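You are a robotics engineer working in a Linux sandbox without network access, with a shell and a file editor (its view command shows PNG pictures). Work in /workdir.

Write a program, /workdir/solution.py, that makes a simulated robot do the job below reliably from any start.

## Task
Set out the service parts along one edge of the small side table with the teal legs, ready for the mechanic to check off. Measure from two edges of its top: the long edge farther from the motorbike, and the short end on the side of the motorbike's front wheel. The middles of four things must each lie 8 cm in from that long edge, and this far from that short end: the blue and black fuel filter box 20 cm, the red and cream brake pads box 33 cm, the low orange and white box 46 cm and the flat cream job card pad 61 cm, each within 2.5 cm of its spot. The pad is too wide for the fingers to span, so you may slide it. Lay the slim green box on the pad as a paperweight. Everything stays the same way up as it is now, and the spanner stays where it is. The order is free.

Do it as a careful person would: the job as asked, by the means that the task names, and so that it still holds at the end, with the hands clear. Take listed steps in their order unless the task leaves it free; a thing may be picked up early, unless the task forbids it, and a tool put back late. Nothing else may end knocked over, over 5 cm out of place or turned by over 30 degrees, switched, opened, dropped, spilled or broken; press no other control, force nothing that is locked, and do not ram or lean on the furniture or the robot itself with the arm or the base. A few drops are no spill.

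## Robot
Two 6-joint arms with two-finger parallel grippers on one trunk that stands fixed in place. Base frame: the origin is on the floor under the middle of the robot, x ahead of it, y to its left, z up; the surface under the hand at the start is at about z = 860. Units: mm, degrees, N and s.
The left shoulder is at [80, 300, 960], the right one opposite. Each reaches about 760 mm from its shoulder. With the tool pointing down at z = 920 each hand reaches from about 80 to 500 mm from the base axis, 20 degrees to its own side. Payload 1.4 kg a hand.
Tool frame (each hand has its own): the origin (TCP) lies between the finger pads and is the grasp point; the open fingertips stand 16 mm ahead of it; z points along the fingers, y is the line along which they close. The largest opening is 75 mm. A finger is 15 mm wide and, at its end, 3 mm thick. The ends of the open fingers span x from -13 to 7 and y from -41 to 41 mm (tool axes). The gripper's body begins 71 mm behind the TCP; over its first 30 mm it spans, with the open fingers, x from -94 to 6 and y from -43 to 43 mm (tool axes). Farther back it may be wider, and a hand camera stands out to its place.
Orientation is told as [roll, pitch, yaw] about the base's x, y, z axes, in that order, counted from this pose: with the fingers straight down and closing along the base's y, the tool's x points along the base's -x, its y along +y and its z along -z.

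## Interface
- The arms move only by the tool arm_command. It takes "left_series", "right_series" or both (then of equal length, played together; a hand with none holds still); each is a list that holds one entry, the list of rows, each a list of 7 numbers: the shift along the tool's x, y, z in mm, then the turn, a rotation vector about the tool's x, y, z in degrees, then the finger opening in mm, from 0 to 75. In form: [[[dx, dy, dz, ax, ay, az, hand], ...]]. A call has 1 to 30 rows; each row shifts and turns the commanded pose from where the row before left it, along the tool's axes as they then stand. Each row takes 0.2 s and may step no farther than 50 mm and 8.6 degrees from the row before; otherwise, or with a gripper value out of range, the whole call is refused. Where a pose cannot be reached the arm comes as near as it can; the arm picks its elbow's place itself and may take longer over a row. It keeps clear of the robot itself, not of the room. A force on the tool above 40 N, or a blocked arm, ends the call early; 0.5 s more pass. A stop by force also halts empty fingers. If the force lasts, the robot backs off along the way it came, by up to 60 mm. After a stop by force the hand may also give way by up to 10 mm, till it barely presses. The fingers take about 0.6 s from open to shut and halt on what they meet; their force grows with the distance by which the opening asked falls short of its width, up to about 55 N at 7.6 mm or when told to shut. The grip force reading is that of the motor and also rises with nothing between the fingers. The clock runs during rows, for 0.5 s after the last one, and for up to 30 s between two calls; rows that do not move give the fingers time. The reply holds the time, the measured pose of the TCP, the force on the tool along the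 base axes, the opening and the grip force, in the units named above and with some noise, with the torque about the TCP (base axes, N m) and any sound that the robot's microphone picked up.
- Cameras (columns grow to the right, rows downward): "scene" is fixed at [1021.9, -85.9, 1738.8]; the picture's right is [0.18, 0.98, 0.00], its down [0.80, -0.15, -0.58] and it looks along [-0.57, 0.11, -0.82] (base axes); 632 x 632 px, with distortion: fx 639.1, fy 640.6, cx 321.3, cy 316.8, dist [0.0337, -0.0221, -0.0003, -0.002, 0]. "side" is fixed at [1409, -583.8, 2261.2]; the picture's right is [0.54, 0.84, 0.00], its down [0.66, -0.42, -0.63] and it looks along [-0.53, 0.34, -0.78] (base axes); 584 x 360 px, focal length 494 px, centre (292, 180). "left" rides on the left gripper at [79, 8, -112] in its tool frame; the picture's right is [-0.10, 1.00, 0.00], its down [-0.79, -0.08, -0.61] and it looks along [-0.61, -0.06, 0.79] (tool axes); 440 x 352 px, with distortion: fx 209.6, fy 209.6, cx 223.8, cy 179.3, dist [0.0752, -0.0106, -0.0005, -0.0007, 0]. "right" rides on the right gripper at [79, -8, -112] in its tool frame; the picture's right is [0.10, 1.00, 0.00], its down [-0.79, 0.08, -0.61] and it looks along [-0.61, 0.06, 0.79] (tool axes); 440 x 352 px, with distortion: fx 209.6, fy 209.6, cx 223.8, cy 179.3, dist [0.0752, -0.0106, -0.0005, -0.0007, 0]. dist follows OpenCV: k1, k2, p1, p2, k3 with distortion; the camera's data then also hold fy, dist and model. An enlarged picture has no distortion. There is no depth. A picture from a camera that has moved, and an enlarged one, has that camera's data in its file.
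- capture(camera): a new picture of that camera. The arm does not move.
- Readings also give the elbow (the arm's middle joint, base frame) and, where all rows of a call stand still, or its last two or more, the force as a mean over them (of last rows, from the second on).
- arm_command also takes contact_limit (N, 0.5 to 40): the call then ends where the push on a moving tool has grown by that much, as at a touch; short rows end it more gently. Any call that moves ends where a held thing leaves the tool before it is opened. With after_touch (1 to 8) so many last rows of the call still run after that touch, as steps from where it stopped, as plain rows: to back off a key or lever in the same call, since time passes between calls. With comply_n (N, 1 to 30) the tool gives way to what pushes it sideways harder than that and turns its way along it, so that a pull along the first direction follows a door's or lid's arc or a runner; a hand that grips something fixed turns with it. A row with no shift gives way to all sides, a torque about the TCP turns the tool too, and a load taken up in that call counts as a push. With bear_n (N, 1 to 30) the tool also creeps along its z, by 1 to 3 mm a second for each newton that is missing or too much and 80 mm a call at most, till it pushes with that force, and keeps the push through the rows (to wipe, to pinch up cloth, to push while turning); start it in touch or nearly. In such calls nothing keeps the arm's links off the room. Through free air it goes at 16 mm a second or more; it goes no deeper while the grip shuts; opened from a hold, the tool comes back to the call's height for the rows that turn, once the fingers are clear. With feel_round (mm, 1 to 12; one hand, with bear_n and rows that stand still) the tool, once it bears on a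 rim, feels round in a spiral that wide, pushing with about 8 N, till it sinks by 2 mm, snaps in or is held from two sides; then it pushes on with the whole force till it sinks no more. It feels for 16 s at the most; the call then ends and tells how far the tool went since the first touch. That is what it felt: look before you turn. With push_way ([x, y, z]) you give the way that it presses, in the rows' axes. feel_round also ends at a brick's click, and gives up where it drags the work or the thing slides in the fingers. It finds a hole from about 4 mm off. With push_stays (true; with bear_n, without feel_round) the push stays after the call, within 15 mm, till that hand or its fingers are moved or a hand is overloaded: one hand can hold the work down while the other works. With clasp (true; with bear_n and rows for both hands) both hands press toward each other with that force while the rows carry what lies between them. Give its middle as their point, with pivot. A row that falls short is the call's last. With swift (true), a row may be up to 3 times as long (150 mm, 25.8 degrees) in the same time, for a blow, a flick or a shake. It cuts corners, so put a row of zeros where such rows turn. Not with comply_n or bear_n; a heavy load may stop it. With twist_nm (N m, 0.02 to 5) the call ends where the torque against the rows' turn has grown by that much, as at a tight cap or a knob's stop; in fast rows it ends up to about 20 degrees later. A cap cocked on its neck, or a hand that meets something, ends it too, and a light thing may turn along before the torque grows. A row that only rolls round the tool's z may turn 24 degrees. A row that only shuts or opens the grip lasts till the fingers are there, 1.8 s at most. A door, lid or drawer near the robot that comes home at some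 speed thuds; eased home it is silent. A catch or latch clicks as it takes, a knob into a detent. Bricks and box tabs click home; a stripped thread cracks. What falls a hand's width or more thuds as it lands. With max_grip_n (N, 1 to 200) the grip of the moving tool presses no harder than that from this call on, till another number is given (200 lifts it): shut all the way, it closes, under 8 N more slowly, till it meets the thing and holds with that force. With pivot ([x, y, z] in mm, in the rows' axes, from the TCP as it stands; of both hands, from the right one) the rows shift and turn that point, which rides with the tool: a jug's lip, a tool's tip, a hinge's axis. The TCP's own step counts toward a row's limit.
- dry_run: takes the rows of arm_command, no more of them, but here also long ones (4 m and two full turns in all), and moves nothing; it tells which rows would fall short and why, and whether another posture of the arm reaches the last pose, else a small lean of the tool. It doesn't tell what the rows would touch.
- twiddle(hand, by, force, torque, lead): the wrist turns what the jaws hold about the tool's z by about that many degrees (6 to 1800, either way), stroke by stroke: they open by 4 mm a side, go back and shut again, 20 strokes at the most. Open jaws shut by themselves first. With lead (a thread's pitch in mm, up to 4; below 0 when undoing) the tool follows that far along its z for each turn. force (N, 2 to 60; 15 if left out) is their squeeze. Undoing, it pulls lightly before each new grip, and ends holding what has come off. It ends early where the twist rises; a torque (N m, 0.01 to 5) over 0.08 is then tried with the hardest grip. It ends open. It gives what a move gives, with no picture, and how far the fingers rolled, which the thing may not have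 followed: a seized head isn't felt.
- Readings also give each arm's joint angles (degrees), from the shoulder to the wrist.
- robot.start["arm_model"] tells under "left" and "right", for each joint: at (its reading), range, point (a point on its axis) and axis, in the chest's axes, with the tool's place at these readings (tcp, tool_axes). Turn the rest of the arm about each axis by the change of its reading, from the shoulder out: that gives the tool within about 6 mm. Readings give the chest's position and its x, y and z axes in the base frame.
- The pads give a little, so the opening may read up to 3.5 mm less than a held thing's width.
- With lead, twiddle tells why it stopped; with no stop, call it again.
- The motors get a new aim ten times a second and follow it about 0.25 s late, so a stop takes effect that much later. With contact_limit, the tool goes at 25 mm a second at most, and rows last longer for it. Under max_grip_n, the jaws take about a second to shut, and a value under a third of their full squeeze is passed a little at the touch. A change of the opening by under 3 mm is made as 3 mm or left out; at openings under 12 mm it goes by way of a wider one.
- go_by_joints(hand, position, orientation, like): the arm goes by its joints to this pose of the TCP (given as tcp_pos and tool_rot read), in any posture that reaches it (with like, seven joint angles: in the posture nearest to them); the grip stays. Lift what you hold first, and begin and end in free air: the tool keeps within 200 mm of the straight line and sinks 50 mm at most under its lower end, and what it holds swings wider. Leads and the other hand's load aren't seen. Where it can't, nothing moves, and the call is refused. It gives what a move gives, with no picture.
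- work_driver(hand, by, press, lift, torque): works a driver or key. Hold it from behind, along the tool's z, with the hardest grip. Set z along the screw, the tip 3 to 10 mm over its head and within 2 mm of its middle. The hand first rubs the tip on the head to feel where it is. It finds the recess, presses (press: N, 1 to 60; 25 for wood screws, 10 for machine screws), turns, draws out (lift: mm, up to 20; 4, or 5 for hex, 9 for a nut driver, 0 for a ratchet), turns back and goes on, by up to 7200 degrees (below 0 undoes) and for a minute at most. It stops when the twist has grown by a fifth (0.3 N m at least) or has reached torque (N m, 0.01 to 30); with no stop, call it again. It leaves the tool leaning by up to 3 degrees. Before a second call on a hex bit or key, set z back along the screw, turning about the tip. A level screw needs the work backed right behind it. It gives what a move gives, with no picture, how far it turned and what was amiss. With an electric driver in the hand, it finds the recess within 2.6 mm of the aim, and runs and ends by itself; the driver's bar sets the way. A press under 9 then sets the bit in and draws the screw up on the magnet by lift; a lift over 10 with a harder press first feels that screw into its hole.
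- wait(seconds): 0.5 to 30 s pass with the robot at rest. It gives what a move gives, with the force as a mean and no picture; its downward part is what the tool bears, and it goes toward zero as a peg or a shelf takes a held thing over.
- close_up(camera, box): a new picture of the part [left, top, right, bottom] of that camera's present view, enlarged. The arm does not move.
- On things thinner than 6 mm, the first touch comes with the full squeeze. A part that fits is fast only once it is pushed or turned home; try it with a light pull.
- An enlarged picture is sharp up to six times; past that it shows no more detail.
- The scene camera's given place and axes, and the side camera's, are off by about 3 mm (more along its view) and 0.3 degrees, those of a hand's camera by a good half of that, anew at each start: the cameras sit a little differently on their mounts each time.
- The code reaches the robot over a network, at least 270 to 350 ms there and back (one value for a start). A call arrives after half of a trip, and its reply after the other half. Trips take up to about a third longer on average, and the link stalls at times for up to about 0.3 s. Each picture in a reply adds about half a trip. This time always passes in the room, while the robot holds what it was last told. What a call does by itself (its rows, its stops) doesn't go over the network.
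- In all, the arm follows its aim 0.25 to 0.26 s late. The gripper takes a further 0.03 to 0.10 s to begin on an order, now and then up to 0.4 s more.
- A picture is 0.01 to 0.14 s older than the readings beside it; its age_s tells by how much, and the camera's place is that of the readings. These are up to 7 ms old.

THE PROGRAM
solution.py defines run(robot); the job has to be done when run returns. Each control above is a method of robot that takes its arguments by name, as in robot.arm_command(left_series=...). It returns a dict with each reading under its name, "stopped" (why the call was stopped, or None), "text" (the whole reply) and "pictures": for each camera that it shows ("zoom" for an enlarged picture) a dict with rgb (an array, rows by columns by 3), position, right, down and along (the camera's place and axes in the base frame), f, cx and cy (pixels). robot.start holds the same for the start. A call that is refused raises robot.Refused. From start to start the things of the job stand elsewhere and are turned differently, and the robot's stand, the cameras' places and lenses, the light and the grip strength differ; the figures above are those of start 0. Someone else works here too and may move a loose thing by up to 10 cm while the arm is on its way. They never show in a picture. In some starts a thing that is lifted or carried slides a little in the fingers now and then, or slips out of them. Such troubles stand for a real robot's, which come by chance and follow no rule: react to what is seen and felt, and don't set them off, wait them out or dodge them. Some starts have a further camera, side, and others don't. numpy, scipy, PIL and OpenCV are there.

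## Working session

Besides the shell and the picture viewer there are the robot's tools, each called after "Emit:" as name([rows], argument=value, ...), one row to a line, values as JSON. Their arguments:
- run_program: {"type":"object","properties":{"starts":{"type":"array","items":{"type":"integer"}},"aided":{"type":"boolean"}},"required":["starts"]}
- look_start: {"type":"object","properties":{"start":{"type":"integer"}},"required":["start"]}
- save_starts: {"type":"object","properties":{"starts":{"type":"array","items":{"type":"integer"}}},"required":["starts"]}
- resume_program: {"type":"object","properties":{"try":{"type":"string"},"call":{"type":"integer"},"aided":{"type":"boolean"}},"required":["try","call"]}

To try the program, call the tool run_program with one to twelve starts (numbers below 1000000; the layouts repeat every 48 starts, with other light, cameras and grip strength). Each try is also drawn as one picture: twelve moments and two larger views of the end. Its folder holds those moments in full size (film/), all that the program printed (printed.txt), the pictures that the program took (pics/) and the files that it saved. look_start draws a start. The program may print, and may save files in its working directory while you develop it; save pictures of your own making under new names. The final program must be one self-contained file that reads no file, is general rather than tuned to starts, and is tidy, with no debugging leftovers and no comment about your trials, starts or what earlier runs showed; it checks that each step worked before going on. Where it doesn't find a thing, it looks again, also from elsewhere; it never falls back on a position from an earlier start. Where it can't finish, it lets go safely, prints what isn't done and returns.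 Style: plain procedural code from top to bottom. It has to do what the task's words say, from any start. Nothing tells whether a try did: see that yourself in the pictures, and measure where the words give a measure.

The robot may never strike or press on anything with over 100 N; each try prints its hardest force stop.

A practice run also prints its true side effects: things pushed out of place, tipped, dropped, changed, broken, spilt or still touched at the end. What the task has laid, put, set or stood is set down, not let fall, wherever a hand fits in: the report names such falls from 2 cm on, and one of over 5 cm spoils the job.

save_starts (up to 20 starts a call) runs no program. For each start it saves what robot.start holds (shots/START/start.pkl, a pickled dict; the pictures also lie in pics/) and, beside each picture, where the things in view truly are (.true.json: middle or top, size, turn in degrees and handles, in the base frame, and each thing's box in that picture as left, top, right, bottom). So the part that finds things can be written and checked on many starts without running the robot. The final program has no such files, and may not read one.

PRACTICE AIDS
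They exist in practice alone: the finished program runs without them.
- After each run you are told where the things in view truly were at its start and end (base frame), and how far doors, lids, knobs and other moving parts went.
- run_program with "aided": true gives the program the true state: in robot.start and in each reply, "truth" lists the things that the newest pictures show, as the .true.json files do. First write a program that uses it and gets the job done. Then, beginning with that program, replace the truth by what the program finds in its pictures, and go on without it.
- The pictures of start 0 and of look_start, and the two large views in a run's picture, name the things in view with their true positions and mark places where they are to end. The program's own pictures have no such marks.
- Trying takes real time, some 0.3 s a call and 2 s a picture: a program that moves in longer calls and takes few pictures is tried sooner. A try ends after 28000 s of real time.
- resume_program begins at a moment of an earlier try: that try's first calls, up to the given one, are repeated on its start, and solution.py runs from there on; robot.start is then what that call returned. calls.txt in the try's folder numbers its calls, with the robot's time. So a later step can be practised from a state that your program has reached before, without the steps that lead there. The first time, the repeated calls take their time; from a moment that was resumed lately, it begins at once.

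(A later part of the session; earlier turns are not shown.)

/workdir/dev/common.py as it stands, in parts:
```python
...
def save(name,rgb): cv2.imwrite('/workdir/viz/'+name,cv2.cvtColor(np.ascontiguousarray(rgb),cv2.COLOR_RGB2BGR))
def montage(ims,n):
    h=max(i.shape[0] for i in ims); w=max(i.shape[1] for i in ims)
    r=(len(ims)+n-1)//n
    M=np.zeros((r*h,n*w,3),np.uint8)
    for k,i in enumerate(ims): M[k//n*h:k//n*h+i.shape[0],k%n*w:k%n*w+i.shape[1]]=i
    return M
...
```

```bash
cd /workdir/runs; cut -c1-260 009_start0/log.txt; grep -A14 "MOVE brake" 009_start14/log.txt | cut -c1-260
```

```text
table [549.1   7.8 840.   89.9] {'scene': array([ 0.4, -0.7,  0. , -0.3, -0.2,  2.1]), 'side': array([ 0.1, -0.3, -0.2,  2.6,  9.2, -0.6])} {'fuel': array([ 422.7, -192. ]), 'brake': array([422.9, -62. ]), 'jet': array([423.2,  68. ]), 'pad': array([423.4, 218
   find {'green': (1.04, 1.02, 0.76), 'fuel': (1.04, 0.96, 0.73), 'pad': (1.04, 0.94, 0.95), 'brake': (1.04, 1.0, 0.81), 'jet': (1.06, 1.14, 0.87)}
world {'green': array([652., 269.,  63.]), 'fuel': array([ 606., -145.,   -0.]), 'pad': array([391.,   8.,  90.]), 'brake': array([ 579., -289.,   90.]), 'jet': array([518.,  64., 164.]), 'spanner': array([689.,   9.,  88.])} off {'fuel': 189, 'brake': 275, 'j
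MOVE pad slide left lean 15.0 twist 0.0 p [-1.5 -1.5 21.6] gap 56.0 cost 1.4 route [[391.0, 8.0, 864.0, 90.0], [399.0, 188.0, 864.0, 90.0], [423.0, 218.0, 864.0, 90.0]] t 35.3
   look 2 [  3.   -1.    2.3   3.6  18.7 -11.6] chi 4.0 table 0.58 {'fuel': (0.05, -0.72, 0.0), 'pad': (0.96, 0.67, 0.6), 'jet': (0.16, 1.24, 0.87)}
   look 3 [ 0.7  1.8 -0.8  5.2  0.9  2.9] chi 11.2 table 0.6 {'fuel': (0.68, 1.18, 0.68), 'pad': (1.01, 0.62, 0.62), 'jet': (1.03, 1.16, 0.69)}
   down -2.1 [ 0.3 -0.   6.5]
   down -3.1 [0.1 0.2 9.5]
   find {'green': (1.04, 1.02, 0.73), 'fuel': (1.04, 0.97, 0.73), 'pad': (1.04, 1.06, 0.93), 'brake': (1.03, 1.01, 0.81), 'jet': (1.06, 1.14, 0.86)}
world {'green': array([652., 269.,  63.]), 'fuel': array([ 606., -145.,   -0.]), 'pad': array([430., 211.,  91.]), 'brake': array([ 579., -289.,   90.]), 'jet': array([518.,  65., 164.]), 'spanner': array([689.,   9.,  88.])} off {'fuel': 189, 'brake': 275, 'j
MOVE green carry left lean 52.0 twist -20.0 p [ 0.  0. 10.] gap 75.0 cost 5.7 route [[656.0, 267.0, 902.0, 43.0], [430.0, 211.0, 902.0, 360.0]] t 76.3
   look 5 [ -1.5   1.5  -0.4   9.4 -12.4   3.5] chi 19.9 table 0.68 {'green': (1.04, 1.01, 0.84), 'jet': (0.56, 0.9, 0.56)}
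   look 6 [-0.6  1.3 -0.6  4.   0.5  0.1] chi 8.4 table 0.77 {'green': (1.04, 1.0, 0.75)}
   grip 2.3 25.5 31.8 [ 1.8 -1.5  2.2]
      truth-plan green [ -3.9 -11.4   0.    0.9   0. ] width 25.5
      truth-plan green [ -5.9 -11.4  -8.    0.9   2. ] width 25.5
      truth-plan green [-6.2 -6.9 -7.   1.1  3. ] width 25.5
   down 5.9 [0.8 1.6 5.1]
   down 6.7 [5.  0.1 9.9]
      truth-plan green [ 1.8 -9.9  0.   1.1  0. ] width 75.0
   find {'green': (1.07, 1.0, 0.83), 'fuel': (1.04, 0.99, 0.75), 'pad': (0.74, 0.98, 0.93), 'brake': (1.04, 1.0, 0.81), 'jet': (1.06, 1.14, 0.86)}
world {'green': array([442., 208.,   0.]), 'fuel': array([ 606., -145.,   -0.]), 'pad': array([436., 209.,  92.]), 'brake': array([ 579., -289.,   90.]), 'jet': array([518.,  64., 164.]), 'spanner': array([689.,   9.,  88.])} off {'fuel': 189, 'brake': 275, 'j
MOVE jet carry left lean 42.0 twist 0.0 p [0. 0. 8.] gap 75.0 cost 1.4 route [[518.0, 64.0, 895.0, 164.0], [423.0, 68.0, 895.0, 180.0]] t 129.9
   look 8 [0.6 0.9 0.4 2.4 1.8 3.6] chi 6.9 table 0.91 {'fuel': (0.3, 1.8, 0.64), 'pad': (0.02, -0.17, 0.89), 'brake': (0.9, 0.7, 0.9), 'jet': (1.03, 1.06, 0.7)}
   look 9 [ 0.4  1.3  0.1  2.3 -0.6  1.9] chi 7.3 table 0.79 {'green': (0.04, 1.29, 0.96), 'fuel': (0.95, 1.11, 0.7), 'pad': (0.01, -0.27, 0.85), 'brake': (1.05, 0.45, 0.87), 'jet': (1.03, 1.26, 0.93)}
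   grip 1.6 0.0 33.7 [ 3.7 -1.4  4.2]
      truth-plan jet [-92.9 -43.6   0.   -3.5   0. ] width 0.0
time_s: 157.2
left_tcp_pos: [511.2, 46.4, 900.6]
left_tool_rot: [-2.1, -48.0, -15.9]
left_contact_force: [-1.6, 1.2, -0.2]
left_mean force: [-2.02, 0.65, 0.51]
left_wrist_torque: [0.03, -0.04, 0.06]
left_finger_gap: 0.0
left_grip_force: 33.7
left_joint angles: [31.5, 26.9, 0.0, 100.5, 5.3, 99.5, 10.5]
left_elbow: [179.0, 226.9, 1195.0]
right_tcp_pos: [214.6, -429.4, 1009.9]
right_tool_rot: [-0.2, -5.2, -40.0]
right_contact_force: [-0.2, 0.1, 0.3]
right_mean force: [0.42, -0.34, 0.16]
right_wrist_torque: [0.01, -0.01, 0.01]
right_finger_gap: 75.0
right_grip_force: 0.0
right_joint angles: [-39.8, -10.0, 0.0, 106.2, 78.6, 90.2, 0.2]
right_elbow: [39.9, -283.0, 1220.1]
left joints allow a turn about the tool's z of: [130.0, -110.0]
chest position: [0.1, 0.0, 960.0]
chest axes: [[1.0, 0.0, 0.0], [0.0, 1.0, 0.0], [0.0, 0.0, 1.0]]
      truth-plan jet [-92.  -44.5   0.   -3.1   0. ] width 0.0
   find {'green': (1.07, 1.0, 0.81), 'fuel': (1.04, 1.0, 0.72), 'pad': (0.74, 0.97, 0.93), 'brake': (1.04, 1.0, 0.79), 'jet': (1.05, 1.14, 0.73)}
world {'green': array([442., 208.,   0.]), 'fuel': array([ 606., -145.,   -0.]), 'pad': array([436., 209.,  92.]), 'brake': array([ 579., -289.,   90.]), 'jet': array([436.,  25., 163.]), 'spanner': array([689.,   9.,  88.])} off {'fuel': 189, 'brake': 275, 'j
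MOVE jet carry left lean 42.0 twist 0.0 p [0. 0. 8.] gap 75.0 cost 1.2 route [[436.0, 25.0, 895.0, 163.0], [423.0, 68.0, 895.0, 180.0]] t 167.0
   look 11 [-0.6  0.3 -0.3  6.1  1.1  0.9] chi 6.6 table 0.58 {'green': (0.38, 1.06, 0.96), 'fuel': (0.93, 0.89, 0.77), 'pad': (0.18, 1.01, 0.79), 'jet': (1.03, 0.97, 0.76)}
   look 12 [ 0.2  0.7  0.1 -1.   0.8 -0.8] chi 1.4 table 0.74 {'green': (0.27, 1.05, 0.93), 'fuel': (0.55, 0.95, 0.88), 'pad': (0.16, 1.09, 0.62), 'brake': (0.96, 0.45, 0.78), 'jet': (1.04, 1.28, 0.91)}
   grip 1.5 59.7 32.9 [ 0.7 -0.7  1.5]
      truth-plan jet [-10.3  -7.8   0.   -1.4   0. ] width 59.7
      truth-plan jet [-11.3  -6.8  -6.   -1.4   2. ] width 59.7
      truth-plan jet [-13.2  -6.   -5.   -1.9   3. ] width 59.7
   down 4.3 [-3.3  1.2  0.3]
   down 3.4 [-1.6 -0.1  3.4]
      truth-plan jet [-9.2 -8.   0.  -1.9  0. ] width 74.6
   find {'green': (1.07, 1.0, 0.81), 'fuel': (1.04, 1.0, 0.73), 'pad': (0.74, 0.97, 0.93), 'brake': (1.04, 1.0, 0.81), 'jet': (1.06, 1.13, 0.76)}
world {'green': array([442., 208.,   0.]), 'fuel': array([ 606., -145.,   -0.]), 'pad': array([436., 209.,  92.]), 'brake': array([ 579., -289.,   90.]), 'jet': array([424.,  68.,  -3.]), 'spanner': array([689.,   9.,  88.])} off {'fuel': 189, 'brake': 275, 'j
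MOVE fuel carry right lean 30.0 twist 0.0 p [0. 0. 3.] gap 75.0 cost 1.9 route [[606.0, -145.0, 905.0, -0.0], [423.0, -192.0, 905.0, 360.0]] t 11.4
   look 14 [-0.7 -2.2  1.1  4.6  8.   1.5] chi 1.1 table 0.84 {'fuel': (1.04, 1.32, 0.87), 'brake': (0.89, 0.96, 0.9)}
   look 15 [-0.3 -0.3 -0.   0.5 -0.9 -1.4] chi 0.7 table 0.88 {'fuel': (1.02, 1.69, 0.93), 'brake': (0.84, 0.92, 0.95)}
   grip 2.0 49.6 33.4 [ 0.2 -0.9  0.8]
      truth-plan fuel [-7.5 -6.6  0.  -0.1  0. ] width 49.6
      truth-plan fuel [-11.5  -8.6  -4.   -0.1   2. ] width 49.6
      truth-plan fuel [-7.7 -5.  -1.   0.1  3. ] width 49.6
   down 3.1 [-3.8 -1.8 -0.8]
   down 0.7 [-3.6 -1.6  0.8]
   down 0.0 [-2.  -1.1  4.1]
      truth-plan fuel [-5.7 -3.   0.   0.1  0. ] width 74.6
   find {'green': (1.07, 0.99, 0.83), 'fuel': (1.04, 1.35, 0.67), 'pad': (0.74, 0.96, 0.93), 'brake': (1.04, 1.0, 0.81), 'jet': (1.07, 1.12, 0.74)}
world {'green': array([442., 208.,   0.]), 'fuel': array([ 425., -188.,   -0.]), 'pad': array([436., 209.,  92.]), 'brake': array([ 579., -289.,   90.]), 'jet': array([424.,  68.,  -3.]), 'spanner': array([689.,   9.,  88.])} off {'fuel': 4, 'brake': 275, 'jet
MOVE brake carry right lean 52.0 twist -27.0 p [ 0.   0.  20.5] gap 75.0 cost 7.6 route [[584.0, -290.0, 922.0, 63.0], [534.0, -112.0, 922.0, 363.0], [423.0, -62.0, 922.0, 360.0]] t 266.0
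   look 17 [ 0.9  0.5 -0.4  0.7  1.1  0.7] chi 3.0 table 0.88 {'fuel': (0.1, 0.47, 0.72), 'brake': (1.03, 0.96, 0.85)}
   look 18 [-0.1 -0.1 -0.6  1.1 -1.3  3.6] chi 2.1 table 0.92 {'green': (1.15, 0.86, 0.67), 'fuel': (0.73, 1.38, 0.76), 'brake': (0.73, 1.18, 0.89), 'jet': (0.8, 0.48, 0.54)}
   grip 1.4 29.2 31.6 [-0.7  0.3 -2.6]
      truth-plan brake [-9.1 -4.3  0.   0.6  0. ] width 29.2
      truth-plan brake [-10.1  -5.3   1.    0.6   2. ] width 29.2
      truth-plan brake [-7.9 -8.  -3.   1.1  5. ] width 29.2
   down 2.8 [-5.  -2.9 -4.5]
   down 0.7 [-3.8 -2.3 -2.6]
   down -0.5 [-2.4 -0.7  0.2]
      truth-plan brake [-4.9 -6.   0.   1.1  0. ] width 75.0
   find {'green': (1.07, 0.99, 0.81), 'fuel': (1.04, 1.39, 0.68), 'pad': (0.74, 0.97, 0.93), 'brake': (1.08, 1.14, 0.87), 'jet': (1.07, 1.12, 0.78)}
world {'green': array([442., 208.,   0.]), 'fuel': array([ 425., -190.,    2.]), 'pad': array([436., 209.,  92.]), 'brake': array([426., -61.,   1.]), 'jet': array([424.,  68.,  -3.]), 'spanner': array([689.,   9.,  88.])} off {'fuel': 3, 'brake': 3, 'jet': 1,
MOVE pad slide left lean 30.0 twist 0.0 p [ 0.   2.4 21.6] gap 56.0 cost 14.2 route [[436.0, 209.0, 864.0, 92.0], [423.0, 218.0, 864.0, 90.0]] t 216.9
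   look 20 [ 0.6 -0.9 -0.5  3.1 -3.2 -0.6] chi 4.7 table 0.84 {'green': (1.05, 1.04, 0.79), 'pad': (0.78, 0.68, 0.73), 'brake': (0.71, 1.04, 0.62), 'jet': (0.97, 0.98, 0.74)}
   look 21 [-0.1  0.4 -0.1  0.8  0.5 -3.5] chi 1.5 table 0.67 {'green': (1.05, 1.09, 0.91), 'pad': (0.82, 0.9, 0.88), 'brake': (0.05, 1.02, 0.71), 'jet': (1.02, 1.09, 0.71)}
   down -0.5 [ 0.8 -0.6  6.9]
   down -0.8 [ 2.8 -1.4 10.6]
   find {'green': (1.07, 1.02, 0.82), 'fuel': (1.04, 1.36, 0.72), 'pad': (0.74, 0.98, 0.92), 'brake': (1.08, 1.14, 0.87), 'jet': (1.07, 1.13, 0.78)}
world {'green': array([430., 221.,   1.]), 'fuel': array([ 425., -188.,   -0.]), 'pad': array([425., 222.,  93.]), 'brake': array([426., -61.,   1.]), 'jet': array([424.,  68.,  -3.]), 'spanner': array([689.,   9.,  88.])} off {'fuel': 5, 'brake': 3, 'jet': 1,
MOVE brake carry right lean 70.0 twist -36.0 p [-28.    0.   20.5] gap 75.0 cost 16.2 route [[704.0, -281.0, 922.0, 54.0], [679.0, -159.0, 922.0, 339.0], [589.0, -99.0, 922.0, 339.0], [418.0, -20.0, 922.0, 360.0]] t 236.9
   look 14 [ 0.3 -0.2 -0.1  2.1 -1.1  2.1] chi 1.0 table 0.72 {'brake': (1.02, 0.4, 0.89)}
   look 15 [-0.2 -0.2  0.5  0.5  1.8  2.4] chi 1.1 table 0.96 {'brake': (0.68, 0.33, 0.66)}
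   grip 1.7 29.3 30.4 [ 0.   1.  -3.3]
      truth-plan brake [ 0.7 11.4  0.   0.3  0. ] width 29.3
      truth-plan brake [ 0.7 10.4 -2.   0.3  3. ] width 29.3
      truth-plan brake [ 6.2 -8.  -2.   1.7  4. ] width 29.3
   down 2.8 [-1.7 -2.3 -6.8]
   down 0.7 [-1.2 -1.4 -4.9]
   down -0.3 [-0.3 -0.6 -1.9]
      truth-plan brake [ 7.2 -5.   0.   1.7  0. ] width 75.1
   find {'green': (1.04, 0.93, 0.77), 'fuel': (1.04, 1.26, 0.67), 'pad': (0.74, 0.96, 0.86), 'brake': (1.05, 1.02, 0.81), 'jet': (1.04, 0.8, 0.76)}
world {'green': array([417., 256.,  -1.]), 'fuel': array([ 422., -150.,    0.]), 'pad': array([415., 259.,  91.]), 'brake': array([430., -27.,   2.]), 'jet': array([418., 106.,  85.]), 'spanner': array([713., -21.,  88.])} off {'fuel': 4, 'brake': 14, 'jet': 4
MOVE brake carry right lean 30.0 twist 0.0 p [ 0.   0.  20.5] gap 75.0 cost 0.4 route [[430.0, -27.0, 922.0, 2.0], [418.0, -20.0, 922.0, 360.0]] t 305.1
   look 17 [-0.3  0.5 -0.2  3.8 -1.7 -3.5] chi 2.8 table 0.52 {'green': (0.73, 0.88, 0.66), 'fuel': (0.83, 0.53, 0.73), 'pad': (0.42, 1.06, 0.77), 'brake': (1.02, 1.03, 0.76), 'jet': (0.54, 1.1, 0.54)}
   look 18 [ 0.3  0.1  0.4 -0.8 -0.6 -0.4] chi 1.0 table 0.88 {'fuel': (0.85, 0.69, 0.79), 'pad': (0.13, 0.54, 0.83), 'brake': (1.03, 1.49, 0.74), 'jet': (1.03, 0.95, 0.75)}
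   grip 0.4 29.3 31.5 [ 0.5 -0.4 -1.1]
      truth-plan brake [-5.5  0.9  0.   0.1  0. ] width 29.3
      truth-plan brake [-6.5 -0.1 -3.   0.1  2. ] width 29.3
      truth-plan brake [-3.8  0.  -4.  -0.3  3. ] width 29.3
   down 0.3 [-1.8 -1.5 -2.2]
   down -0.3 [-0.4 -1.1  1.2]
      truth-plan brake [-1.8  1.   0.  -0.3  0. ] width 75.1
   find {'green': (1.06, 0.91, 0.75), 'fuel': (1.04, 1.26, 0.69), 'pad': (0.73, 0.96, 0.85), 'brake': (1.05, 1.02, 0.87), 'jet': (1.04, 0.8, 0.78)}
world {'green': array([417., 256.,  -2.]), 'fuel': array([ 422., -150.,    0.]), 'pad': array([415., 259.,  91.]), 'brake': array([420., -20.,   0.]), 'jet': array([418., 106.,  85.]), 'spanner': array([712., -22.,  92.])} off {'fuel': 4, 'brake': 2, 'jet': 4,
```

View /workdir/runs/009_start14/film.png

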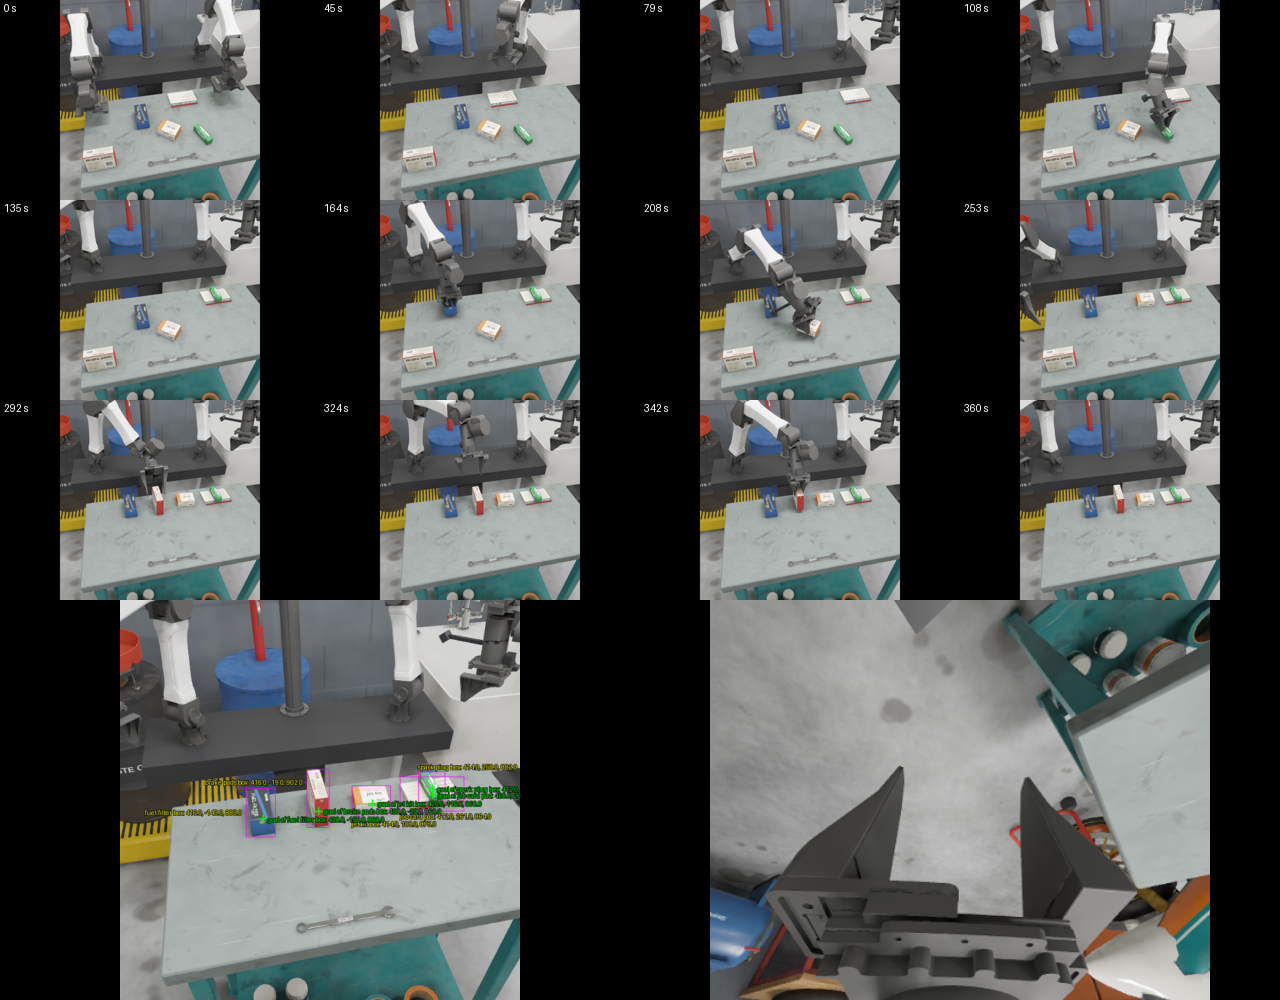

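```bash
cd /workdir/dev; cat > m.py <<'E'
import sys,glob,cv2
from common import *
fs=[f for a in sys.argv[2:] for f in sorted(glob.glob('/workdir/runs/'+a))]
save('a.png',montage([cv2.imread(f)[...,::-1] for f in fs],int(sys.argv[1])))
E
python3 m.py 4 '009_start0/v0[2356]*' '009_start0/v2[01]*' '009_start14/v1[45]*'
```

```text
(no output)
```

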